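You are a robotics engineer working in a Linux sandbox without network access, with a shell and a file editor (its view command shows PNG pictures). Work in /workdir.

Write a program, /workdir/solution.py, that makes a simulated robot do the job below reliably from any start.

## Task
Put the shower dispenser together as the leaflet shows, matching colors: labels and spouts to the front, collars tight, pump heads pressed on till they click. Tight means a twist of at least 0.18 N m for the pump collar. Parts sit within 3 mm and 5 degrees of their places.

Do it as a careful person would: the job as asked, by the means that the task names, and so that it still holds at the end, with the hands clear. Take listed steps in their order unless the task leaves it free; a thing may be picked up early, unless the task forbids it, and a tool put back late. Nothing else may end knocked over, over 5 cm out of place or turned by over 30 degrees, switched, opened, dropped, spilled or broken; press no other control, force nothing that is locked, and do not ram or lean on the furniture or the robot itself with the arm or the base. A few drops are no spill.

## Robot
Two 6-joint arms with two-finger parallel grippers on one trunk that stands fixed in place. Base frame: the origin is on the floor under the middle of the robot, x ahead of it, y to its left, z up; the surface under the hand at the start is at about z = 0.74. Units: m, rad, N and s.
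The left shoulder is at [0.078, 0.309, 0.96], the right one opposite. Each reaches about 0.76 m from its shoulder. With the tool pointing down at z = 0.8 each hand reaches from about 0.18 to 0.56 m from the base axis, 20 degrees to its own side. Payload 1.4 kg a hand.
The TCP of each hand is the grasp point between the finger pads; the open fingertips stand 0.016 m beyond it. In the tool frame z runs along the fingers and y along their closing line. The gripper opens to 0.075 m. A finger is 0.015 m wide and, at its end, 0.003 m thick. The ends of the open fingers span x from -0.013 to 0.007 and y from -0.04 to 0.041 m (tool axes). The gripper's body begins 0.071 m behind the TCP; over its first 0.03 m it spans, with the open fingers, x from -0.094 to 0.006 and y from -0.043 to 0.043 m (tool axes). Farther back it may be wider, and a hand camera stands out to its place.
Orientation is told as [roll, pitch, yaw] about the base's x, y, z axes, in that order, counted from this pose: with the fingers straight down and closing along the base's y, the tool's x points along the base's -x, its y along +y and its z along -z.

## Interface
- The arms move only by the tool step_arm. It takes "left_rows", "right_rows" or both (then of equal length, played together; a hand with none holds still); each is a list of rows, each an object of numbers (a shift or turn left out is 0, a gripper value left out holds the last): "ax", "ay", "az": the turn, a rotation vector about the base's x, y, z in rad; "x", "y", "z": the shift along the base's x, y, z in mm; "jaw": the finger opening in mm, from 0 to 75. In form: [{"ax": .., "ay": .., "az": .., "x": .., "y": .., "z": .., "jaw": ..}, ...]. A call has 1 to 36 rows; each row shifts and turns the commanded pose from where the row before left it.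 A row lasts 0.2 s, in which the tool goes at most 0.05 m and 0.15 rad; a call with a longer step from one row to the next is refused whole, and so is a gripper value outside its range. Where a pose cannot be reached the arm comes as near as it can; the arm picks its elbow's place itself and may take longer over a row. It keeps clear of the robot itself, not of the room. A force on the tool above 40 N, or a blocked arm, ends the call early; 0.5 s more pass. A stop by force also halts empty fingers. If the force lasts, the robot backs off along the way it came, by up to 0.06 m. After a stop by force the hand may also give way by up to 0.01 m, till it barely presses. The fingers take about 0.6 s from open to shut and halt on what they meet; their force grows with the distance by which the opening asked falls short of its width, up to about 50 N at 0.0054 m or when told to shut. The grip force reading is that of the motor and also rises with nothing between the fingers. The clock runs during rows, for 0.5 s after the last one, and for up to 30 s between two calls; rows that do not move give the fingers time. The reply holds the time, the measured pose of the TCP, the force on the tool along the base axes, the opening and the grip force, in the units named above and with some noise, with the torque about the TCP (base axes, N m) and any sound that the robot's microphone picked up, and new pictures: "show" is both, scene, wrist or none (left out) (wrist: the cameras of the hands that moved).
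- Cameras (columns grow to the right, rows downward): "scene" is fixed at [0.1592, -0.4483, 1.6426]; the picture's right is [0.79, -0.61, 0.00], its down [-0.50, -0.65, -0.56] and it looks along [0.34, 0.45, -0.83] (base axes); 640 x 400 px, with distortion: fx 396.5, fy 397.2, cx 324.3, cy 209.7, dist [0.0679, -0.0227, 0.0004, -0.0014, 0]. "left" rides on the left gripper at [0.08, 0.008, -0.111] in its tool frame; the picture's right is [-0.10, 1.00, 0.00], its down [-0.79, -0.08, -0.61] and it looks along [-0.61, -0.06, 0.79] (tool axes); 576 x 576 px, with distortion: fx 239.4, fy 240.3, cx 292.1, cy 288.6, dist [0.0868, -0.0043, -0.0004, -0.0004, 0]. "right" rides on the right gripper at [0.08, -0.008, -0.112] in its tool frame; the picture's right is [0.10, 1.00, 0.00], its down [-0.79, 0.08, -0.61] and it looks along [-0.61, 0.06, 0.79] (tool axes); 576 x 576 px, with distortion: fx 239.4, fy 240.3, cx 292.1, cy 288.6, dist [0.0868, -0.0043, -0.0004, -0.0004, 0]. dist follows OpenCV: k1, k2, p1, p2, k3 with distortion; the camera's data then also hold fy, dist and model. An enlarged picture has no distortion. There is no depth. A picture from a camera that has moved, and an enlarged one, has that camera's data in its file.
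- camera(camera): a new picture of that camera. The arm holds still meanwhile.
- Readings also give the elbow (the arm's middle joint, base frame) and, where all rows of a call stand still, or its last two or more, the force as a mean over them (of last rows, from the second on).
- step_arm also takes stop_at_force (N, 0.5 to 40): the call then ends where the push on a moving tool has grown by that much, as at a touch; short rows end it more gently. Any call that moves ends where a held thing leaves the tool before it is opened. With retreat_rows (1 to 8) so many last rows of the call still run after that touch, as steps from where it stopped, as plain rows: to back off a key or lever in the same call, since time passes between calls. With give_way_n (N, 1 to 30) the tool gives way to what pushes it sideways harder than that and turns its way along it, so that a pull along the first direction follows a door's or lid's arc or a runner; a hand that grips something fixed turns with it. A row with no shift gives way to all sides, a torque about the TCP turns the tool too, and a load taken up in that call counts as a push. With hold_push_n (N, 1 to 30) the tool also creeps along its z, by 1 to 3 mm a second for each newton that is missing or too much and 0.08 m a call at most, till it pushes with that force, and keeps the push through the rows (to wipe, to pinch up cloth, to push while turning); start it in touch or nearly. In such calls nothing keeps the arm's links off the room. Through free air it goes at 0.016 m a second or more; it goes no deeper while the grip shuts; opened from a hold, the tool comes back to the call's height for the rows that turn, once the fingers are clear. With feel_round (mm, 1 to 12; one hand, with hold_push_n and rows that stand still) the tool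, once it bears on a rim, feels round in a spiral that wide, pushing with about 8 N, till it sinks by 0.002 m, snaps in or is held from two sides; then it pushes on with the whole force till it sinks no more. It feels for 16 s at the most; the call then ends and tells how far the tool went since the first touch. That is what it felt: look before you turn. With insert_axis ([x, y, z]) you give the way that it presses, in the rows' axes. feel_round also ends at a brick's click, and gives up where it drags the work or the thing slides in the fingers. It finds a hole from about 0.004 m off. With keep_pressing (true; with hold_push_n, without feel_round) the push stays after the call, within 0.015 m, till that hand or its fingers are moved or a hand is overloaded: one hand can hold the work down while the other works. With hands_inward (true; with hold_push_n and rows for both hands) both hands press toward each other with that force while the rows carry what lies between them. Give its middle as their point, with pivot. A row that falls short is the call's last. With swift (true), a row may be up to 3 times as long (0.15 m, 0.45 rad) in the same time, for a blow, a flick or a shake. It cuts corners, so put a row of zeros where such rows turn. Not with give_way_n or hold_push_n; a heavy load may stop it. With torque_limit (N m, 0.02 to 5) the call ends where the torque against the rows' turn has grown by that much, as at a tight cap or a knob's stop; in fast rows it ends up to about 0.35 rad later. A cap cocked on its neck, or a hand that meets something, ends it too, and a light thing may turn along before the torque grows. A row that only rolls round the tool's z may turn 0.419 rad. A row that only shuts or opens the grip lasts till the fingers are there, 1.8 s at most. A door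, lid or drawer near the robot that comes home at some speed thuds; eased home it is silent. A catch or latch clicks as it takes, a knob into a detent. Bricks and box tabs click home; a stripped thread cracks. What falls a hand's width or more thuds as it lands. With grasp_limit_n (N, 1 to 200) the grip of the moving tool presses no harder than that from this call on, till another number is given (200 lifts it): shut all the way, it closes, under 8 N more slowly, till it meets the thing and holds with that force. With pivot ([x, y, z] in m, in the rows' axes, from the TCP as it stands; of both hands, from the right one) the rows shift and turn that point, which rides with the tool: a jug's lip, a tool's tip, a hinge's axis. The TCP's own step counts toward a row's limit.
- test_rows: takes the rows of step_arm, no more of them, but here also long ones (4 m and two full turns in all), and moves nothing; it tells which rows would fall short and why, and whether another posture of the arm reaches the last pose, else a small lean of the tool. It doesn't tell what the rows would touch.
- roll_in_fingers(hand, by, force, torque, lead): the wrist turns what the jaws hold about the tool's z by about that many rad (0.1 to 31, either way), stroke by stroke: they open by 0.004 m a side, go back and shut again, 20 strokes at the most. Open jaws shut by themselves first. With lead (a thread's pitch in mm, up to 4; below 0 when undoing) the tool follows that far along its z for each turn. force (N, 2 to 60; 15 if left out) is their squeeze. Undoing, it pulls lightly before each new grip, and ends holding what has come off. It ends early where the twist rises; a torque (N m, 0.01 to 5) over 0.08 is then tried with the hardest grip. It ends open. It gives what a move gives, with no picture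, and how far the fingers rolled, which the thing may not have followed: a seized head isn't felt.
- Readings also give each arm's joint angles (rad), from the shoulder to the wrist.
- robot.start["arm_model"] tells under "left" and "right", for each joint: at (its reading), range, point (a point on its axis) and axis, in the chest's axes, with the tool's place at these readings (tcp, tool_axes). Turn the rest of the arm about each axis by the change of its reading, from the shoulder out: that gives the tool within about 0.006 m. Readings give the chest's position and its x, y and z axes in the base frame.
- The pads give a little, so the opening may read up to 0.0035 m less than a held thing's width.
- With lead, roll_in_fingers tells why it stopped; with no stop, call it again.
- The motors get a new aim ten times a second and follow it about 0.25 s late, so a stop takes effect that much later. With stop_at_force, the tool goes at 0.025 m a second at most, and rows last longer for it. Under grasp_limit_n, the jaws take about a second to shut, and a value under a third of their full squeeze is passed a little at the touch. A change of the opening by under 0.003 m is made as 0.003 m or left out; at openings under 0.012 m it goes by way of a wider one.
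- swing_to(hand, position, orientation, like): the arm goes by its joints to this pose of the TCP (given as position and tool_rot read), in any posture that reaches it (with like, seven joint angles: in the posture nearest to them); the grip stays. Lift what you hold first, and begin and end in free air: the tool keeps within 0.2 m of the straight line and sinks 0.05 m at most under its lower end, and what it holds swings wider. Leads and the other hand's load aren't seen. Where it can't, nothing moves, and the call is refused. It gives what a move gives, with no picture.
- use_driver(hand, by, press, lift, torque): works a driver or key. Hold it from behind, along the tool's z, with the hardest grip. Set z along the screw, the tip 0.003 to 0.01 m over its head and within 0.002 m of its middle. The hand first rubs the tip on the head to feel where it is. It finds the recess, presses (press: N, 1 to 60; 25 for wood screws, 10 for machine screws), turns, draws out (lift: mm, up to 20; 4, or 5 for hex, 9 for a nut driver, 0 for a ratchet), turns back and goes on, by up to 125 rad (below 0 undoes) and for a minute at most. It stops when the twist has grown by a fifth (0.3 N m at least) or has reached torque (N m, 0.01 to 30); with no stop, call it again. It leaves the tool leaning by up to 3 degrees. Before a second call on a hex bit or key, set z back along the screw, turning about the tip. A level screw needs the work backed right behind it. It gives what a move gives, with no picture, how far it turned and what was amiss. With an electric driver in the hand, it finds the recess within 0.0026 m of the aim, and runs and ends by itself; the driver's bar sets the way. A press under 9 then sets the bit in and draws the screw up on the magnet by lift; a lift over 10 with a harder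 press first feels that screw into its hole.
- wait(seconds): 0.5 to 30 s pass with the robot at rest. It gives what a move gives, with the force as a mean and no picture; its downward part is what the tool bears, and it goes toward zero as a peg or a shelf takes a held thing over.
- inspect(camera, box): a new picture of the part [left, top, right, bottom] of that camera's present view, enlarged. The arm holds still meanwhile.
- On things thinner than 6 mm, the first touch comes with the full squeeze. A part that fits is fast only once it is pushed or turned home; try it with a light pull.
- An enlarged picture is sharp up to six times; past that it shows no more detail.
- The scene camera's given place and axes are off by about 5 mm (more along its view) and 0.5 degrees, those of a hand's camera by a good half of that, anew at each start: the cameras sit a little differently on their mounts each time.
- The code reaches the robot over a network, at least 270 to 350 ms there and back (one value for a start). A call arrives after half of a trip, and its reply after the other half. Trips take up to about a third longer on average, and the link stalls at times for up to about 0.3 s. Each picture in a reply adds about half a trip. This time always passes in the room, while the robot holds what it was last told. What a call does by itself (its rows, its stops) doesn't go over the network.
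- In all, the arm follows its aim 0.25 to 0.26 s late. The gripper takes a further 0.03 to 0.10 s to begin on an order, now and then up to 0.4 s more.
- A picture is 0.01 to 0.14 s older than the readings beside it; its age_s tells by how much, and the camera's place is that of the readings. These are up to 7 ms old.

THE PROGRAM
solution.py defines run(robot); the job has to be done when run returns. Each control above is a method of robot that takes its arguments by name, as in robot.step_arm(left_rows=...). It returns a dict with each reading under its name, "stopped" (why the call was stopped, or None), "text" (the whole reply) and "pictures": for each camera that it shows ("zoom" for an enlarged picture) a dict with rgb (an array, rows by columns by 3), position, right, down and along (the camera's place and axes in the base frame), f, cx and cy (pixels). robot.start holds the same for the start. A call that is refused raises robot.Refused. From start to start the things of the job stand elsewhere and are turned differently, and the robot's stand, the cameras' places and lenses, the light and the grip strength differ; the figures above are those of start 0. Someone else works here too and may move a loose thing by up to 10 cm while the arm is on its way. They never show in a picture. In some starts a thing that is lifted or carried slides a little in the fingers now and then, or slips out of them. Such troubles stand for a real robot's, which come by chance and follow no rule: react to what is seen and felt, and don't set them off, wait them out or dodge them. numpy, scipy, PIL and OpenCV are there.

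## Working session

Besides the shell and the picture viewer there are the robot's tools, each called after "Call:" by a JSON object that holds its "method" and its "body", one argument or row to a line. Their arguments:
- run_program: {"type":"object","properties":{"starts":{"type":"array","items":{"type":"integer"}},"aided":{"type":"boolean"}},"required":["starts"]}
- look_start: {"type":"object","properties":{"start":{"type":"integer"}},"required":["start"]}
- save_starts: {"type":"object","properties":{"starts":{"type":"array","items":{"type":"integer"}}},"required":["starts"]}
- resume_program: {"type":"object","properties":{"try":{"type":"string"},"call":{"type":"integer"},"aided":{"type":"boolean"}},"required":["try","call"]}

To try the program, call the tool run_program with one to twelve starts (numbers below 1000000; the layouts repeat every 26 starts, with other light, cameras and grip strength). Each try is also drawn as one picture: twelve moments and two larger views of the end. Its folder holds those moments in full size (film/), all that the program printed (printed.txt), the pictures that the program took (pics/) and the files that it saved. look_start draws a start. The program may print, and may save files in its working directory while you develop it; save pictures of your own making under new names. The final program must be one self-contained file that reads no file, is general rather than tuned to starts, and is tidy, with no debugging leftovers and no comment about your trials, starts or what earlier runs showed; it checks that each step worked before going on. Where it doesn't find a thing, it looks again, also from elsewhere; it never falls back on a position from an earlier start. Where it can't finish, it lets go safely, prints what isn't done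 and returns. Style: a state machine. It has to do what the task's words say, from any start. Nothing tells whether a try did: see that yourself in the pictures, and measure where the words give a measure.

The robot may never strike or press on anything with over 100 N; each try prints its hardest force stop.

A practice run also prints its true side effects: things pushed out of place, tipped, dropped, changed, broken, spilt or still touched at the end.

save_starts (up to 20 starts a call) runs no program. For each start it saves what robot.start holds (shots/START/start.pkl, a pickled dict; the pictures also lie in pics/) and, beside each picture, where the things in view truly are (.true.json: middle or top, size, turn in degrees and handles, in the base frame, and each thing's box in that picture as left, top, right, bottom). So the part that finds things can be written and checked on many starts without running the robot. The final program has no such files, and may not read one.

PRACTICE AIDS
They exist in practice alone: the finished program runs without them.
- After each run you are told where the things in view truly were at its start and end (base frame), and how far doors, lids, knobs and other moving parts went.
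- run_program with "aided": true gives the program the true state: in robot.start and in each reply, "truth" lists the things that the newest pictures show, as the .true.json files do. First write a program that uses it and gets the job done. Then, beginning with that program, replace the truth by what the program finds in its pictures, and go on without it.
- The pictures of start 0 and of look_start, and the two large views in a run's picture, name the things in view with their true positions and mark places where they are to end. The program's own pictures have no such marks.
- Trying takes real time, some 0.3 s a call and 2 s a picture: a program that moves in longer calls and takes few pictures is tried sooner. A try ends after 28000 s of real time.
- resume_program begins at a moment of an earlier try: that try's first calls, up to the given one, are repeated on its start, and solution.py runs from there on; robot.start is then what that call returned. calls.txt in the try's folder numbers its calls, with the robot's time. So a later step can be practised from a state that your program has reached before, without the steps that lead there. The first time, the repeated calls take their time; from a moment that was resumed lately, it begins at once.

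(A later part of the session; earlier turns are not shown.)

Call:
{"method": "run_program", "body": {
  "starts": [13,14,15,16],
  "aided": true
}}

```text
start 13: the program ran to its end; ended at 253 s after 149 calls; force stops 0; side effects: none; picture: runs/021_start13/film.png
truly, at the start (base frame, m): square shampoo bottle middle [0.555, 0.159, 0.812], turned -11.0 degrees; dip tube pump middle [0.558, -0.23, 0.831], turned -90.0 degrees; square conditioner bottle middle [0.43, 0.296, 0.812], turned 151.0 degrees; dip tube pump middle [0.558, -0.28, 0.831], turned -90.0 degrees; square body wash bottle middle [0.518, 0.294, 0.812], turned -134.0 degrees; dip tube pump middle [0.558, -0.33, 0.831], turned -90.0 degrees; bamboo neck yoke middle [0.353, -0.275, 0.763], turned -90.0 degrees; long drip trough middle [0.346, -0.013, 0.755], turned -122.0 degrees; pump collar middle [0.453, -0.21, 0.757], turned -90.0 degrees; teal pump head middle [0.33, 0.314, 0.759], turned -176.0 degrees; pump collar middle [0.453, -0.275, 0.757], turned -90.0 degrees; purple pump head middle [0.335, 0.178, 0.759], turned 164.0 degrees; pump collar middle [0.453, -0.34, 0.757], turned -90.0 degrees; orange pump head middle [0.334, 0.248, 0.759], turned 110.0 degrees; dispenser board middle [0.448, -0.02, 0.803], turned -90.0 degrees; bamboo dispenser holder middle [0.493, -0.02, 0.766], turned -90.0 degrees
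truly, at the end (base frame, m): square shampoo bottle middle [0.518, 0.048, 0.82], turned -90.0 degrees; dip tube pump middle [0.558, -0.23, 0.831], turned -90.0 degrees; square conditioner bottle middle [0.518, -0.019, 0.82], turned -90.0 degrees; dip tube pump middle [0.558, -0.28, 0.831], turned -90.0 degrees; square body wash bottle middle [0.519, -0.088, 0.82], turned -90.0 degrees; dip tube pump middle [0.558, -0.33, 0.831], turned -90.0 degrees; bamboo neck yoke middle [0.353, -0.275, 0.763], turned -90.0 degrees; long drip trough middle [0.459, -0.02, 0.763], turned -90.0 degrees; pump collar middle [0.453, -0.21, 0.757], turned -90.0 degrees; teal pump head middle [0.33, 0.314, 0.759], turned -176.0 degrees; pump collar middle [0.453, -0.275, 0.757], turned -90.0 degrees; purple pump head middle [0.335, 0.178, 0.759], turned 164.0 degrees; pump collar middle [0.453, -0.34, 0.757], turned -90.0 degrees; orange pump head middle [0.334, 0.248, 0.759], turned 110.0 degrees; bamboo dispenser holder middle [0.493, -0.02, 0.766], turned -90.0 degrees; dispenser board middle [0.448, -0.02, 0.803], turned -90.0 degrees

start 14: the program ran to its end; ended at 311 s after 175 calls; force stops 0; side effects: none; picture: runs/021_start14/film.png
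truly, at the start (base frame, m): square shampoo bottle middle [0.476, 0.278, 0.812], turned 87.0 degrees; dip tube pump middle [0.608, -0.13, 0.831], turned -90.0 degrees; square conditioner bottle middle [0.726, 0.363, 0.766], turned 61.0 degrees; dip tube pump middle [0.608, -0.18, 0.831], turned -90.0 degrees; square body wash bottle middle [0.512, 0.382, 0.812], turned -34.0 degrees; dip tube pump middle [0.608, -0.23, 0.831], turned -90.0 degrees; bamboo neck yoke middle [0.403, -0.175, 0.763], turned -90.0 degrees; long drip trough middle [0.382, 0.118, 0.755], turned -95.0 degrees; pump collar middle [0.503, -0.11, 0.757], turned -90.0 degrees; teal pump head middle [0.382, 0.396, 0.759], turned -75.0 degrees; pump collar middle [0.503, -0.175, 0.757], turned -90.0 degrees; purple pump head middle [0.382, 0.251, 0.759], turned -110.0 degrees; pump collar middle [0.503, -0.24, 0.757], turned -90.0 degrees; orange pump head middle [0.381, 0.325, 0.759], turned -90.0 degrees; dispenser board middle [0.498, 0.08, 0.803], turned -90.0 degrees; bamboo dispenser holder middle [0.542, 0.08, 0.766], turned -90.0 degrees
truly, at the end (base frame, m): square shampoo bottle middle [0.541, 0.146, 0.82], turned -90.0 degrees; dip tube pump middle [0.608, -0.13, 0.831], turned -90.0 degrees; square conditioner bottle middle [0.542, 0.078, 0.82], turned -89.0 degrees; dip tube pump middle [0.608, -0.18, 0.831], turned -90.0 degrees; square body wash bottle middle [0.544, 0.01, 0.82], turned -90.0 degrees; dip tube pump middle [0.608, -0.23, 0.831], turned -90.0 degrees; bamboo neck yoke middle [0.403, -0.175, 0.763], turned -90.0 degrees; long drip trough middle [0.484, 0.079, 0.763], turned -89.0 degrees; pump collar middle [0.503, -0.11, 0.757], turned -90.0 degrees; teal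 pump head middle [0.382, 0.396, 0.759], turned -75.0 degrees; pump collar middle [0.503, -0.175, 0.757], turned -90.0 degrees; purple pump head middle [0.382, 0.251, 0.759], turned -110.0 degrees; pump collar middle [0.503, -0.24, 0.757], turned -90.0 degrees; orange pump head middle [0.381, 0.325, 0.759], turned -90.0 degrees; bamboo dispenser holder middle [0.517, 0.079, 0.766], turned -89.0 degrees; dispenser board middle [0.498, 0.08, 0.803], turned -90.0 degrees
134 align the label of the purple bottle is on another side

start 15: the program ran to its end; ended at 363 s after 220 calls; force stops 0; side effects: none; picture: runs/021_start15/film.png
truly, at the start (base frame, m): square shampoo bottle middle [0.445, 0.118, 0.812], turned 99.0 degrees; dip tube pump middle [0.558, -0.28, 0.831], turned -90.0 degrees; square conditioner bottle middle [0.593, 0.207, 0.812], turned 145.0 degrees; dip tube pump middle [0.558, -0.33, 0.831], turned -90.0 degrees; square body wash bottle middle [0.429, 0.236, 0.812], turned -121.0 degrees; dip tube pump middle [0.558, -0.38, 0.831], turned -90.0 degrees; bamboo neck yoke middle [0.353, -0.325, 0.763], turned -90.0 degrees; long drip trough middle [0.356, -0.037, 0.755], turned 103.0 degrees; pump collar middle [0.454, -0.272, 0.757], turned -62.0 degrees; teal pump head middle [0.332, 0.246, 0.759], turned -75.0 degrees; pump collar middle [0.453, -0.325, 0.757], turned -90.0 degrees; purple pump head middle [0.357, 0.106, 0.759], turned 35.0 degrees; pump collar middle [0.453, -0.39, 0.757], turned -90.0 degrees; orange pump head middle [0.331, 0.175, 0.759], turned -90.0 degrees; dispenser board middle [0.448, -0.07, 0.803], turned -90.0 degrees; bamboo dispenser holder middle [0.493, -0.07, 0.766], turned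 -90.0 degrees
truly, at the end (base frame, m): square shampoo bottle middle [0.519, -0.001, 0.82], turned -90.0 degrees; dip tube pump middle [0.558, -0.28, 0.831], turned -90.0 degrees; square conditioner bottle middle [0.518, -0.07, 0.82], turned -89.0 degrees; dip tube pump middle [0.558, -0.33, 0.831], turned -90.0 degrees; square body wash bottle middle [0.519, -0.138, 0.82], turned -90.0 degrees; dip tube pump middle [0.558, -0.38, 0.831], turned -90.0 degrees; bamboo neck yoke middle [0.353, -0.325, 0.763], turned -90.0 degrees; long drip trough middle [0.459, -0.07, 0.763], turned 90.0 degrees; pump collar middle [0.454, -0.272, 0.757], turned -62.0 degrees; teal pump head middle [0.332, 0.246, 0.759], turned -75.0 degrees; pump collar middle [0.453, -0.325, 0.757], turned -90.0 degrees; purple pump head middle [0.357, 0.106, 0.759], turned 35.0 degrees; pump collar middle [0.453, -0.39, 0.757], turned -90.0 degrees; orange pump head middle [0.331, 0.175, 0.759], turned -90.0 degrees; bamboo dispenser holder middle [0.493, -0.07, 0.766], turned -90.0 degrees; dispenser board middle [0.448, -0.07, 0.803], turned -90.0 degrees
128 align the label of the purple bottle is on another side

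start 16: the program ran to its end; ended at 1056 s after 565 calls; force stops 0; side effects: none; picture: runs/021_start16/film.png
truly, at the start (base frame, m): square shampoo bottle middle [0.419, 0.29, 0.812], turned 173.0 degrees; dip tube pump middle [0.558, -0.08, 0.831], turned -90.0 degrees; square conditioner bottle middle [0.421, 0.421, 0.812], turned 51.0 degrees; dip tube pump middle [0.558, -0.13, 0.831], turned -90.0 degrees; square body wash bottle middle [0.529, 0.432, 0.812], turned -176.0 degrees; dip tube pump middle [0.558, -0.18, 0.831], turned -90.0 degrees; bamboo neck yoke middle [0.353, -0.125, 0.763], turned -90.0 degrees; long drip trough middle [0.293, 0.077, 0.755], turned -89.0 degrees; pump collar middle [0.449, -0.041, 0.757], turned 94.0 degrees; teal pump head middle [0.326, 0.438, 0.759], turned -126.0 degrees; pump collar middle [0.446, -0.109, 0.757], turned -2.0 degrees; purple pump head middle [0.332, 0.301, 0.759], turned -110.0 degrees; pump collar middle [0.453, -0.19, 0.757], turned -90.0 degrees; orange pump head middle [0.331, 0.375, 0.759], turned -90.0 degrees; dispenser board middle [0.448, 0.13, 0.803], turned -90.0 degrees; bamboo dispenser holder middle [0.492, 0.13, 0.766], turned -90.0 degrees
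truly, at the end (base frame, m): square shampoo bottle middle [0.419, 0.29, 0.812], turned 173.0 degrees; dip tube pump middle [0.558, -0.08, 0.831], turned -90.0 degrees; square conditioner bottle middle [0.421, 0.421, 0.812], turned 51.0 degrees; dip tube pump middle [0.558, -0.13, 0.831], turned -90.0 degrees; square body wash bottle middle [0.529, 0.432, 0.812], turned -176.0 degrees; dip tube pump middle [0.558, -0.18, 0.831], turned -90.0 degrees; bamboo neck yoke middle [0.353, -0.125, 0.763], turned -90.0 degrees; long drip trough middle [0.293, 0.077, 0.755], turned -89.0 degrees; pump collar middle [0.449, -0.041, 0.757], turned 94.0 degrees; teal pump head middle [0.326, 0.438, 0.759], turned -126.0 degrees; pump collar middle [0.446, -0.109, 0.757], turned -2.0 degrees; purple pump head middle [0.332, 0.301, 0.759], turned -110.0 degrees; pump collar middle [0.453, -0.19, 0.757], turned -90.0 degrees; orange pump head middle [0.331, 0.375, 0.759], turned -90.0 degrees; lavender guest soap middle [0.717, 0.48, 0.759], turned -86.0 degrees; lavender guest soap middle [0.783, 0.48, 0.759], turned -93.0 degrees
68 survey the trough is nowhere to be seen
130 survey the trough is nowhere to be seen
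193 survey the trough is nowhere to be seen
255 survey the trough is nowhere to be seen
317 survey the trough is nowhere to be seen
379 survey the trough is nowhere to be seen
441 survey the trough is nowhere to be seen
503 survey the trough is nowhere to be seen
565 survey the trough is nowhere to be seen
```

```bash
cd /workdir && head -80 runs/021_start16/log.txt && ls runs/021_start16/pics | head -20
```

```text
0 0 == survey   cpu 1
4 0    search holder True [0.5  0.13 0.77]
6 0    see 6 holder 0.77/407 d=4.8 0.2deg
6 0    search trough False 
8 0    see 8 holder 0.59/342 d=6.8 0.3deg
8 0    search teal bottle True [0.43 0.29 0.81]
8 0    search purple bottle True [0.43 0.42 0.81]
8 0    search orange bottle True [0.54 0.43 0.81]
8 0    search teal head True [0.34 0.44 0.76]
8 0    search purple head True [0.34 0.3  0.76]
8 0    search orange head True [0.34 0.37 0.76]
10 0    see 10 teal bottle 0.72/108 d=4.3 0.6deg
10 0    see 10 purple bottle 0.69/444 d=1.1 0.5deg
10 0    see 10 orange bottle 0.76/317 d=2.1 0.3deg
10 0    see 10 teal head 0.00/0 d=0.0 0.0deg
10 0    see 10 orange head 0.00/0 d=0.0 0.0deg
12 0    see 12 teal bottle 0.72/61 d=4.5 0.5deg
12 0    see 12 purple bottle 0.31/431 d=1.5 0.5deg
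12 0    see 12 orange bottle 0.60/296 d=4.3 0.7deg
12 0    see 12 teal head 0.00/0 d=0.0 0.0deg
12 0    see 12 orange head 0.00/0 d=0.0 0.0deg
14 0    see 14 teal bottle 0.67/246 d=3.0 0.3deg
14 0    see 14 purple bottle 0.61/357 d=0.7 0.7deg
14 0    see 14 orange bottle 0.78/293 d=1.6 0.5deg
14 0    see 14 teal head 0.00/0 d=0.0 0.0deg
14 0    see 14 orange head 0.00/0 d=0.0 0.0deg
16 0    see 16 holder 0.71/489 d=17.2 1.7deg
16 0    see 16 teal bottle 0.73/107 d=1.3 0.6deg
16 0    see 16 purple head 0.88/82 d=0.6 0.1deg
16 0    see 16 orange head 0.72/75 d=0.7 0.3deg
16 0    search trough False 
18 0    see 18 holder 0.64/378 d=4.5 0.4deg
18 0    search rack True [ 0.57 -0.13  0.8 ]
18 0    search yoke True [ 0.36 -0.13  0.76]
18 0    search collar 1 True [ 0.46 -0.04  0.76]
18 0    search collar 2 True [ 0.45 -0.11  0.76]
18 0    search collar 3 True [ 0.46 -0.19  0.76]
20 0    see 20 holder 0.77/406 d=1.0 0.2deg
20 0    see 20 teal bottle 0.59/256 d=0.6 0.1deg
20 0    see 20 yoke 0.67/195 d=1.6 0.3deg
20 0    see 20 collar 1 0.82/94 d=0.6 0.4deg
20 0    see 20 collar 2 0.85/88 d=0.1 0.7deg
20 0    see 20 purple head 0.61/154 d=0.2 0.1deg
20 0    see 20 orange head 0.00/0 d=0.0 0.0deg
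20 0    search trough False 
21 0    see 21 holder 0.77/424 d=0.2 0.0deg
21 0    see 21 teal bottle 0.58/222 d=0.5 0.1deg
21 0    see 21 yoke 0.71/186 d=0.6 0.1deg
21 0    see 21 collar 1 0.82/100 d=0.1 0.8deg
21 0    see 21 collar 2 0.84/92 d=0.1 0.7deg
21 0    see 21 purple head 0.57/161 d=0.0 0.0deg
21 0    see 21 orange head 0.00/0 d=0.0 0.0deg
21 0    search trough False 
24 0    see 24 holder 0.67/436 d=2.8 0.3deg
24 0    see 24 rack 0.69/193 d=4.0 0.4deg
24 0    see 24 yoke 0.77/573 d=2.8 0.2deg
24 0    see 24 pump 1 0.81/31 d=1.4 0.9deg
24 0    see 24 collar 1 0.76/100 d=0.5 0.5deg
24 0    see 24 collar 2 0.76/112 d=0.2 0.4deg
24 0    see 24 collar 3 0.70/116 d=1.5 0.4deg
24 0    search trough False 
26 0    see 26 holder 0.71/477 d=1.2 0.3deg
26 0    see 26 teal bottle 0.94/48 d=0.5 0.1deg
26 0    see 26 pump 1 0.07/131 d=0.9 0.4deg
26 0    see 26 collar 1 0.00/0 d=0.0 0.0deg
26 0    search trough False 
28 0    see 28 teal bottle 0.67/282 d=3.3 0.4deg
28 0    see 28 purple bottle 0.66/263 d=1.2 0.0deg
28 0    see 28 orange bottle 0.75/128 d=0.2 0.1deg
28 0    see 28 teal head 0.67/131 d=0.8 0.1deg
28 0    see 28 purple head 0.57/137 d=0.1 0.1deg
28 0    see 28 orange head 0.75/133 d=0.2 0.1deg
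28 0    search trough False 
30 0    see 30 holder 0.66/414 d=3.1 0.2deg
30 0    see 30 rack 0.59/544 d=2.7 0.3deg
30 0    see 30 yoke 0.77/391 d=2.9 0.4deg
30 0    see 30 pump 1 0.20/126 d=2.1 0.1deg
30 0    see 30 pump 2 0.67/149 d=1.7 1.5deg
30 0    see 30 pump 3 0.66/141 d=1.2 0.9deg
30 0    see 30 collar 1 0.69/126 d=0.8 0.1deg
000_left.json
000_left.png
000_right.json
000_right.png
000_scene.json
000_scene.png
001_zoom.json
001_zoom.png
002_zoom.json
002_zoom.png
004_zoom.json
004_zoom.png
007_zoom.json
007_zoom.png
009_zoom.json
009_zoom.png
012_zoom.json
012_zoom.png
014_zoom.json
014_zoom.png
```

View /workdir/runs/021_start16/film.png

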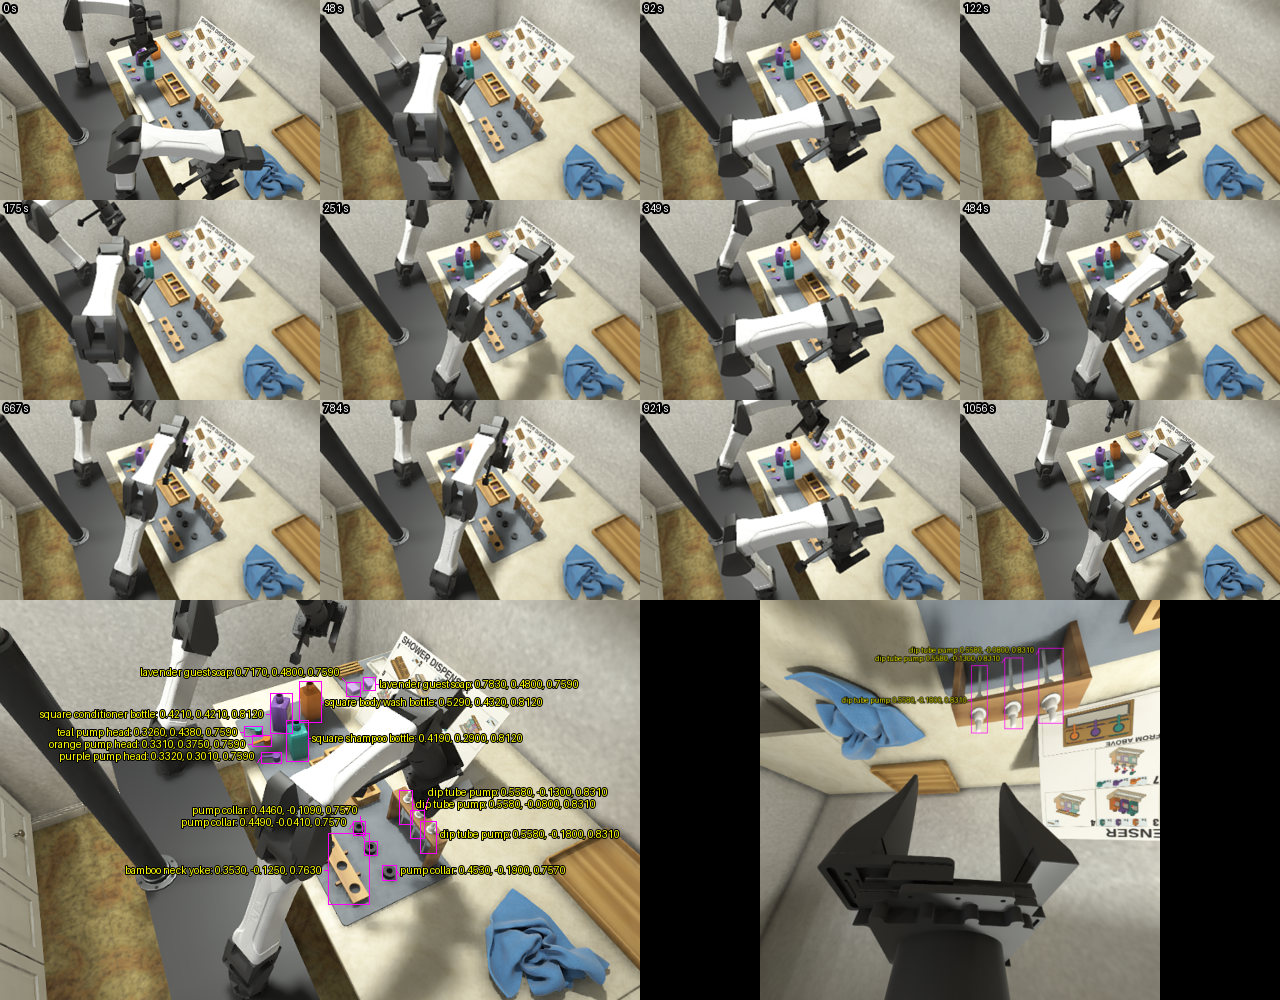

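```bash
cd /workdir && grep "==" runs/021_start16/log.txt | tail -5; for s in 13 14 15; do tail -1 runs/021_start$s/log.txt; done; ls -la --time-style=full-iso runs/021_start1[3-6]/log.txt runs/021_start1[3-6]/film.png runs/021_start1[3-6]/pics/001_zoom.png; cat src/g_world.py
```

```text
379 0 == survey   cpu 171
441 0 == recover   cpu 201
441 0 == survey   cpu 201
503 0 == recover   cpu 228
503 0 == survey   cpu 228
149 251 == choose purple bottle right lean 29 head 31  cpu 39
175 310 == choose purple bottle left lean 29 head -69  cpu 46
220 361 == choose purple bottle right lean 21 head 11  cpu 53
-rw-r--r-- 1 agent agent 1721581 1970-01-01 00:00:00.000000000 +0000 runs/021_start13/film.png
-rw-r--r-- 1 agent agent   16281 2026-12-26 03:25:21.390898594 +0000 runs/021_start13/log.txt
-rw-r--r-- 1 agent agent  522080 1970-01-01 00:00:00.000000000 +0000 runs/021_start13/pics/001_zoom.png
-rw-r--r-- 1 agent agent 1779927 1970-01-01 00:00:00.000000000 +0000 runs/021_start14/film.png
-rw-r--r-- 1 agent agent   19298 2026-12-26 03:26:34.386902084 +0000 runs/021_start14/log.txt
-rw-r--r-- 1 agent agent  495906 1970-01-01 00:00:00.000000000 +0000 runs/021_start14/pics/001_zoom.png
-rw-r--r-- 1 agent agent 1730471 1970-01-01 00:00:00.000000000 +0000 runs/021_start15/film.png
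-rw-r--r-- 1 agent agent   26334 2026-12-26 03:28:39.686908074 +0000 runs/021_start15/log.txt
-rw-r--r-- 1 agent agent  469446 1970-01-01 00:00:00.000000000 +0000 runs/021_start15/pics/001_zoom.png
-rw-r--r-- 1 agent agent 1716387 1970-01-01 00:00:00.000000000 +0000 runs/021_start16/film.png
-rw-r--r-- 1 agent agent   85450 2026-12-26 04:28:01.911078371 +0000 runs/021_start16/log.txt
-rw-r--r-- 1 agent agent  519439 1970-01-01 00:00:00.000000000 +0000 runs/021_start16/pics/001_zoom.png
# ----------------------------------------------------------------------------------------------------- the world

BOARD_IN_RACK, BOARD_IN_HOLDER = shift(-0.11, 0.26), shift(-0.045)
BOARD_HALF, TABLE_AREA = np.array([0.16, 0.39]), np.array([[-0.21, -0.52], [0.36, 0.56]])
LEAFLET = shift(0.18) @ turn(Y, 24 * DEG), Shape([block(0, 80, -185, 185, 0, 290)])
TRAY = shift(0.25, 0.39), Shape([block(0, 330, -100, 100, -8, 12)])
BARS = np.eye(4), Shape([block(-131, -63, y - 5, y + 5, 0, 12) for y in (-289, -221)])
PLATFORM = np.eye(4), Shape([block(-300, 150, -420, 420, 500, 950)])


class World:
    """What is known of the arms and the things, and how pictures add to it."""

    def __init__(self, start):
        self.belief = belief = Belief()
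        self.arms = [Arm(belief, name, start) for name in SIDES]
        self.holder, self.rack = Thing(belief, 'holder', HOLDER, 'wood'), Thing(belief, 'rack', RACK, 'wood')
        self.trough, self.yoke = Thing(belief, 'trough', TROUGH, 'white'), Thing(belief, 'yoke', YOKE, 'wood')
        self.bottles = [Thing(belief, colour + ' bottle', BOTTLE, colour) for colour in COLOURS]
        self.heads = [Thing(belief, colour + ' head', HEAD, colour) for colour in COLOURS]
        self.pumps = [Thing(belief, f'pump {k}', PUMP, 'white') for k in (1, 2, 3)]
        self.collars = [Thing(belief, f'collar {k}', COLLAR, 'black') for k in (1, 2, 3)]
        self.things = [self.holder, self.rack, *self.bottles, self.yoke, self.trough, *self.pumps, *self.collars,
                       *self.heads]

    @property
    def board(self):
        return self.rack.pose @ BOARD_IN_RACK if self.rack.known else self.holder.pose @ BOARD_IN_HOLDER

    def other(self, arm):
        return self.arms[arm is self.arms[0]]

    def known(self, *but):
        return [thing for thing in self.things if thing not in but and all(t.known for t in [thing, *thing.bearers])]

    def carried(self, thing):
        return any(arm.held is thing for arm in self.arms)

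    def ground(self, points, border=0.0):
        """The height of the mat or the table under points."""
        if not (self.rack.known or self.holder.known):
            return np.full(points.shape[:-1], MAT)
        on_board = (np.abs(apply(inverse(self.board), points)[..., :2]) < BOARD_HALF + border).all(-1)
        return np.where(on_board, MAT, TABLE)

    def on_table(self, points):
        if not (self.rack.known or self.holder.known):
            return np.ones(points.shape[:-1], bool)
        xy = apply(inverse(self.board), points)[..., :2]
        return ((xy > TABLE_AREA[0]) & (xy < TABLE_AREA[1])).all(-1)

    def obstacles(self, *but):
        """The poses and shapes of all that stands in the way."""
        found = [(thing.pose, thing.shape) for thing in self.known(*but) if not self.carried(thing)] + [PLATFORM]
        if self.rack.known or self.holder.known:
            found += [(self.board @ T, shape) for T, shape in (TRAY, BARS)]
            found += [(shift(self.board[X, 3], 0, MAT) @ LEAFLET[0], LEAFLET[1])]
        return found

    def bodies(self, but=None):
        """The poses and shapes of all that may hide a thing."""
        return ([(thing.pose, thing.shape) for thing in self.known(but)]
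                + [(arm.pose, hand_shape(round(arm.width / MM))) for arm in self.arms])

    def blockers(self, camera, but=None):
        view = inverse(camera.pose)
        return np.vstack([apply(view @ T, shape.triangles) for T, shape in self.bodies(but)])

    def match(self, picture, thing):
        """Matches a thing's outline where it is thought to be."""
        T, J = self.belief.relative(picture.camera, thing)
        return register(picture, thing.shape, thing.tint, T, J @ self.belief.cov @ J.T,
                        self.blockers(picture.camera, thing))

    def match_guess(self, picture, thing, T, rest):
        """Matches a thing's outline from a guessed pose, of which only the place in the picture is sure."""
        seen, J = inverse(picture.camera.pose) @ T, adjoint(inverse(T)) @ picture.camera.jacobian()
        A = adjoint(pose(T[:3, :3].T, thing.shape.centre))
        cov = J @ self.belief.cov @ J.T + (A * rest.sigma ** 2) @ A.T + 1e-12 * np.eye(6)
        across = skew(unit(apply(seen, thing.shape.centre[None])[0])) @ seen[:3, :3]
        H = np.c_[across, -across @ skew(thing.shape.centre)] / (0.002 + 0.04 * thing.shape.radius)
        return register(picture, thing.shape, thing.tint, seen, np.linalg.inv(np.linalg.inv(cov) + H.T @ H),
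                        self.blockers(picture.camera, thing))

    def check(self, picture, thing):
        """Corrects the estimate by a thing in a picture, if it is there. Gives the match."""
        match = self.match(picture, thing)
        if match.points >= 20 and match.support > thing.kind.needed:
            self.belief.learn(picture.camera, thing, match.T, match.info, match.pull)
        return match

    def watch(self, pictures, things, insist=()):
        """Corrects the estimate by some things in some pictures. Gives, for each picture and thing, 1 if it is there,
        -1 if it is not, and 0 if that can't be seen. To insist on a thing is to allow, where the outlines fit badly,
        that it has slid or that the arms are farther off than they use to be."""
        def worth(matches):
            return sum(max(m.support - thing.kind.needed, -0.03) * min(m.points / 100, 1)
                       for (_, thing), m in matches.items())

        before = self.belief.save()
        matches = {(picture, thing): self.check(picture, thing) for picture in pictures for thing in things}
        if insist and any(m.points >= 20 and m.support < thing.kind.needed + 0.12 * (m.points >= 60)
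                          for (_, thing), m in matches.items() if thing in insist or m.points >= 60):
            first = self.belief.save()
            self.belief.restore(before)
            self.doubt(insist)
            wider = {pair: self.check(*pair) for pair in sorted(matches, key=lambda pair: -matches[pair].points)}
            if worth(wider) > worth(matches) + 0.12:
                matches = wider
            else:
                self.belief.restore(first)
        seen = {pair: np.sign(m.support - pair[1].kind.needed) * (m.points >= 20) for pair, m in matches.items()}
        for (picture, thing), there in seen.items():
            if there > 0:
                self.read_label(picture, thing)
        return np.array([[seen[picture, thing] for thing in things] for picture in pictures])

    def doubt(self, things):
        for thing in dict.fromkeys([thing, *thing.bearers][-1] for thing in things):
            if self.carried(thing):
                pads = apply(inverse(thing.local), np.array([[0, 0, PAD]]))[0]
                thing.loosen(spread([4, 0.5, 4], [2, 9, 2]), thing.parent.pose, pads)
                thing.loosen(spread(0, [0, 0, 0.3 / length(thing.shape.points[:, :2]).max()]), thing.pose)
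            else:
                thing.loosen(spread([5, 5, 0.1], [0.05, 0.05, 3]), about=thing.shape.centre)
        for arm in self.arms:
            arm.posture.fade(np.full(6, 0.6), 2.2)

    def check_mount(self, picture, arm):
        """Finds from the fingers' outline where the camera sits on its hand."""
        T, J = self.belief.relative(arm.camera, arm)
        shape = hand_shape(round(arm.width / MM))
        match = register(picture, shape, 'black', T, J @ self.belief.cov @ J.T, np.zeros((0, 3, 3)))
        if match.support > 0.36:
            self.belief.learn(arm.camera, arm, match.T, 0.3 * match.info, 0.3 * match.pull)

    def guesses(self, chart, kind, middle, radius):
        """Poses on the table at which a chart may show a kind of thing, the likeliest first."""
        found = []
        for rest in kind.rests:
            centre = apply(rest.pose, kind.shape.centre[None])[0]
            for spot in chart.spots(middle, radius, MAT + centre[Z], kind.size):
                poses = (shift(*spot[:2], self.ground(spot[None], 0.01)[0]) @ turn(Z, rest.yaws)
                         @ shift(*-centre[:2]) @ rest.pose)
                fits = chart.overlay(kind.shape, poses, 0.008 + 0.7 * kind.shape.radius)
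                found += [(score, T, rest) for score, T in sorted(fits, key=lambda fit: -fit[0])[:2]]
        found.sort(key=lambda guess: guess[2].handicap - guess[0])
        return [guess for guess in found[:4 + len(kind.rests)] if guess[0] > max(0.3, 0.6 * found[0][0])]

    def search(self, picture, thing, middle, radius):
        """Looks for a thing on the table round a point. Tells whether it was found."""
        def allowed(places):
            return self.on_table(places) if thing.tint in HUES else self.ground(places, -0.006) == MAT

        chart, best = Chart(picture, thing.tint, self.bodies(thing), allowed), None
        for _, T, rest in self.guesses(chart, thing.kind, middle, radius):
            match = self.match_guess(picture, thing, T, rest)
            there = picture.camera.pose @ match.T
            centre = apply(there, thing.shape.centre[None])
            score = chart.overlay(thing.shape, there[None], 0.0)[0][0]
            free = all(o.shape.distance(apply(inverse(o.pose), centre))[0] > 0.004 for o in self.known(thing))
            whole = picture.inside(picture.project(apply(match.T, thing.shape.points))).mean() > 0.75
            support = match.support - rest.handicap
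            if (free and whole and match.points >= 40 and support > thing.kind.support and score > 0.38
                    and (best is None or score + support > best[0])):
                best = score + support, T, rest, match
        if best is None:
            return False
        _, T, rest, match = best
        thing.restart(Room, T, rest.sigma, thing.shape.centre)
        thing.known, thing.label = True, np.zeros(4)
        self.belief.learn(picture.camera, thing, match.T, match.info, match.pull)
        self.read_label(picture, thing)
        return True

    def read_dots(self, picture):
        """How much of each colour shows on the floor of each socket."""
        spots = np.array([[(SOCKET_X + r * np.cos(a), y + r * np.sin(a), FLOOR) for r in (3, 7, 11) for a in range(6)]
                          for y in SOCKETS]) * MM
        uv = picture.project(apply(inverse(picture.camera.pose) @ self.holder.pose, spots))
        return np.array([(sample(picture.likeness(colour), uv) * picture.inside(uv)).mean(1) for colour in COLOURS])

    def read_label(self, picture, bottle):
        """Gathers which face of a bottle has the label."""
        if bottle.kind is not BOTTLE:
            return
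        T = inverse(picture.camera.pose) @ bottle.pose
        label = [(-26, y, z) for y in (-14, 0, 14) for z in (50, 60, 70, 80, 89)]
        bare = [(-26, y, z) for y in (-14, 0, 14) for z in (12, 22, 33, 99)]
        blockers = self.blockers(picture.camera, bottle)
        for k in range(4):
            face = T @ turn(Z, k * np.pi / 2)
            P = apply(face, np.array(label + bare) * MM)
            uv = picture.project(P)
            seen = picture.inside(uv) & (unit(P) @ face[:3, X] > 0.2) & ~hidden(P, blockers)
            like = sample(picture.likeness(bottle.tint), uv[:, None])[:, 0]
            on, off = like[:len(label)][seen[:len(label)]], like[len(label):][seen[len(label):]]
            if len(on) >= 5 and len(off) >= 3 and off.mean() > 0.6:
                bottle.label[k] += np.clip(5 * (off.mean() - on.mean() - 0.4), -1, 1)
```

```bash
cd /workdir && python3 -c "
from PIL import Image
ims=[Image.open('runs/021_start16/pics/%s_zoom.png'%n).convert('RGB') for n in ('007','022')] if 0 else None
" ; ls runs/021_start16/pics | grep png | head -16; cat ov.py
```

```text
000_left.png
000_right.png
000_scene.png
001_zoom.png
002_zoom.png
004_zoom.png
007_zoom.png
009_zoom.png
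012_zoom.png
014_zoom.png
017_zoom.png
019_zoom.png
022_zoom.png
025_zoom.png
026_zoom.png
030_zoom.png
"""python3 ov.py RUN n1 n2 ... : pictures of these calls with the matched outlines (green = prior, red = match)"""
from dev.dbg import *
from harness import entries
run=sys.argv[1];args=sys.argv[2:];opt={a[0]:float(a[2:]) for a in args if '=' in a};ns=[int(a) for a in args if '=' not in a]
W=World(pickle.load(open('shots/0/start.pkl','rb')));S={t.name:t.shape for t in W.things}
ov={}
for e in entries(f'runs/{run}/ov.pkl'): ov.setdefault(e[0],[]).append(e)
ims={}
for n,name,kw,r,tag in entries(f'runs/{run}/rec.pkl'):
    if n in ns and r['pictures']:
        p=Picture(list(rec.unpack(r)['pictures'].values())[0],None);im=np.uint8(255*(p.rgb/255)**.8).copy();txt=f'{n} {kw.get("camera","")[:1]}'
        for _,name,T,sup,poses,hands in ov.get(n,[]):
            bl=np.vstack([apply(P,S[k].triangles) for k,P in poses.items() if k!=name]+[apply(P,hand_shape(round(w/MM)).triangles) for P,w in hands])
            for TT,col in ([(poses[name],(0,255,0))] if opt.get('p') else [])+[(T,(255,0,0) if 'orange' not in name else (0,60,255))]:
                X_,_,_=outline(p,S[name],TT,bl,most=130)
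                for q in p.project(apply(TT,X_)): cv2.circle(im,(int(q[0]*16),int(q[1]*16)),14,col,-1,cv2.LINE_AA,4)
            txt+=' %s%.2f'%(name.split()[-1][:2] if name[-1].isalpha() else name[:2],sup)
        cv2.putText(im,txt,(4,22),0,.7,(0,0,0),4);cv2.putText(im,txt,(4,22),0,.7,(255,255,0),2);ims[n]=im
save([ims[n] for n in ns if n in ims],cols=int(opt.get('c',3)),scale=opt.get('s',.75))
```

```bash
cd /workdir && python3 ov.py 021_start16 6 16 20 s=.8 && cat src/c_vision.py | sed -n 1,140p
```

```text
# -------------------------------------------------------------------------------------------------------- vision

HUES = {'teal': (172, 20, 0.20, 0.34), 'purple': (275, 24, 0.18, 0.32), 'orange': (23, 10, 0.45, 0.62),
        'wood': (32, 15, 0.24, 0.38)}
COLOURS = ('teal', 'purple', 'orange')


def sample(image, uv):
    places = uv.reshape(len(uv), -1, 2).astype(np.float32)
    values = cv2.remap(image, places, None, cv2.INTER_LINEAR, borderMode=cv2.BORDER_REPLICATE)
    return values.reshape(uv.shape[:-1] + image.shape[2:])


class Lens:
    def __init__(self, raw):
        self.f = np.array([raw['f'], raw.get('fy') or raw['f']], float)
        self.c = np.array([raw['cx'], raw['cy']], float) - 0.5
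        self.dist = None if raw.get('dist') is None else np.array(raw['dist'], float)
        self.size = np.array(raw['rgb'].shape[1::-1])

    def project(self, points):
        xy = points[..., :2] / np.maximum(points[..., 2:], 1e-3)
        if self.dist is not None:
            k1, k2, p1, p2, k3 = self.dist
            x, y = xy[..., 0], xy[..., 1]
            r2 = np.minimum(x * x + y * y, 3.0)
            xy = xy * (1 + r2 * (k1 + r2 * (k2 + r2 * k3)))[..., None] + np.stack(
                [2 * p1 * x * y + p2 * (r2 + 2 * x * x), p1 * (r2 + 2 * y * y) + 2 * p2 * x * y], -1)
        return xy * self.f + self.c

    def inside(self, uv, border=0):
        return ((uv >= border) & (uv <= self.size - 1 - border)).all(-1)


class Picture(Lens):
    def __init__(self, raw, camera):
        super().__init__(raw)
        self.camera = camera
        u, _, vt = np.linalg.svd(np.c_[raw['right'], raw['down'], raw['along']])
        self.read = pose(u @ vt, raw['position'])
        self.rgb = cv2.GaussianBlur(raw['rgb'].astype(np.float32), (0, 0), 0.7)
        self.hsv = cv2.cvtColor(cv2.GaussianBlur(self.rgb, (0, 0), 0.8), cv2.COLOR_RGB2HSV)
        self.maps = {}

    def likeness(self, tint):
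        """How well each pixel goes with a tint, from 0 to 1."""
        if tint not in self.maps:
            hue, saturation, value = cv2.split(self.hsv)
            if tint in HUES:
                middle, width, pale, full = HUES[tint]
                like = ramp(np.abs(hue - middle), width + 6, width) * ramp(saturation, pale, full) * ramp(value, 8, 20)
            else:
                like = ramp(saturation * value / (value + 25), 0.4, 0.25)
                like *= ramp(value, 190, 130) if tint == 'black' else ramp(value, 25, 55)
            self.maps[tint] = like.astype(np.float32)
        return self.maps[tint]

    def contrast(self, tint):
        """A map in which a thing of this tint stands higher than what is round it."""
        if tint in HUES:
            return self.likeness(tint)
        light = np.log(self.rgb + 10)
        if tint == 'black':
            return self.likeness(tint) - light.mean(2)
        return self.likeness(tint) + light.mean(2) + 2 * np.clip(light[..., 0] - light[..., 2], -0.3, 0.25)


def hidden(points, triangles):
    """Which points lie behind any of the triangles, all in the camera's frame."""
    out = np.zeros(len(points), bool)
    if not len(points):
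        return out
    flat, seen = triangles[..., :2] / np.maximum(triangles[..., 2:], 1e-3), points[:, :2] / points[:, 2:]
    depth = triangles[..., Z]
    overlap = ((flat.max(1) >= seen.min(0)) & (flat.min(1) <= seen.max(0))).all(1)
    t = triangles[(depth.max(1) > 0.005) & (depth.min(1) < points[:, Z].max()) & (overlap | (depth.min(1) < 0.005))]
    normals = np.cross(t[:, 1] - t[:, 0], t[:, 2] - t[:, 0])
    level = (normals * t[:, 0]).sum(1)
    t, normals, level = t[level < 0], normals[level < 0], level[level < 0]
    sides = np.cross(t, np.roll(t, -1, 1))
    i, j = np.nonzero((points @ sides[:, 0].T <= 0) & (points @ sides[:, 1].T <= 0) & (points @ sides[:, 2].T <= 0))
    share = level[j] / np.minimum((points[i] * normals[j]).sum(1), -1e-20)
    out[i[(1 - share) * length(points[i]) > 0.0008]] = True
    return out


def outline(picture, shape, T, blockers, most=330):
    """Points of the shape's frame along its visible edges, the edges' outward normals in the picture, and which of
    the points lie on its silhouette. T is the shape's pose in the camera's frame."""
    A, B = apply(T, shape.ends[:, 0]), apply(T, shape.ends[:, 1])
    N = shape.normals @ T[:3, :3].T
    facing = (N * (A + B)[:, None]).sum(2) < 0
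    rim = facing[:, 0] != facing[:, 1]
    edge = np.nonzero((rim | (shape.sharp & facing[:, 0])) & (np.minimum(A[:, Z], B[:, Z]) > 0.02))[0]
    span = length(picture.project(B[edge]) - picture.project(A[edge])) + 1e-9
    total = np.r_[0, np.cumsum(span)]
    places = np.arange(1.0, total[-1], max(2.5, total[-1] / 4000))
    k = np.searchsorted(total, places) - 1
    edge, t = edge[k], (places - total[k]) / span[k]
    t = (t * A[edge, Z] / (t * A[edge, Z] + (1 - t) * B[edge, Z]))[:, None]
    P = A[edge] + (B[edge] - A[edge]) * t
    keep = np.nonzero(picture.inside(picture.project(P), 4))[0]
    keep = keep[::1 + len(keep) // (2 * most)]
    itself = apply(T, shape.triangles)
    keep = keep[~hidden(P[keep], np.vstack([itself, blockers]))]
    edge, P = edge[keep], P[keep]
    uv = picture.project(P)
    normal = unit(picture.project(P + (B[edge] - A[edge]) * 1e-3) - uv)[:, ::-1] * [1, -1]
    normal *= np.where(((picture.project(P + 1e-4 * N[edge].sum(1)) - uv) * normal).sum(1) < 0, -1, 1)[:, None]
    beyond = 3 * (P + np.c_[normal, np.zeros(len(P))] * 0.7 * MM)
    return apply(inverse(T), P), normal, rim[edge] & ~hidden(beyond, itself)


def edges_near(picture, tint, uv, normal, rim, reach):
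    """For each point, the offsets along its normal of the edges that could be the thing's, and their worth."""
    steps = np.arange(-reach - 3, reach + 4)
    along = normal[:, ::-1] * [-1, 1]
    grid = (uv[:, None, None] + normal[:, None, None] * steps[:, None, None]
            + along[:, None, None] * np.array([-2.0, -1.0, 0.0, 1.0, 2.0])[:, None])
    patch = sample(picture.rgb, grid)
    colour = patch.mean(2)
    slope = length(colour[:, 2:] - colour[:, :-2])
    before, here, after = slope[:, 1:-3], slope[:, 2:-2], slope[:, 3:-1]
    log = np.log(patch + 10)
    across = ((log[:, 4:-2] - log[:, 2:-4]).mean(2) ** 2).sum(2) / 4
    skewed = ((log[:, 3:-3, 3:] - log[:, 3:-3, :2]).mean(2) ** 2).sum(2) / 9
    worth = ((here >= before) & (here > after)) * across / (across + 3 * skewed + 0.035 ** 2)
    like = sample(picture.likeness(tint), grid[:, :, 2])
    inner, outer = like[:, :-6], like[:, 6:]
    if tint in HUES:
        strongest = worth.max(1)
        worth *= np.where(rim[:, None], 0.1 + inner * (0.9 - 0.25 * outer), 0.1 + 0.7 * np.maximum(inner, outer))
        # A glossy side goes pale towards its edge; the colour deeper inside then speaks for it.
        depths = length(uv.std(0)) * np.array([[0.06], [0.15], [0.3], [0.5], [0.8]])
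        deep = sample(picture.likeness(tint), uv[:, None] - normal[:, None] * depths)
        worth *= np.maximum(0.75 * deep.max(1) * strongest / (worth.max(1) + 1e-6), 1)[:, None]
    else:
        worth *= 0.25 + 0.75 * inner
    if tint == 'black':
        worth *= np.where(rim[:, None] & (colour[:, 5:-1] < colour[:, 1:-5]).all(2), 0.4, 1.0)
```

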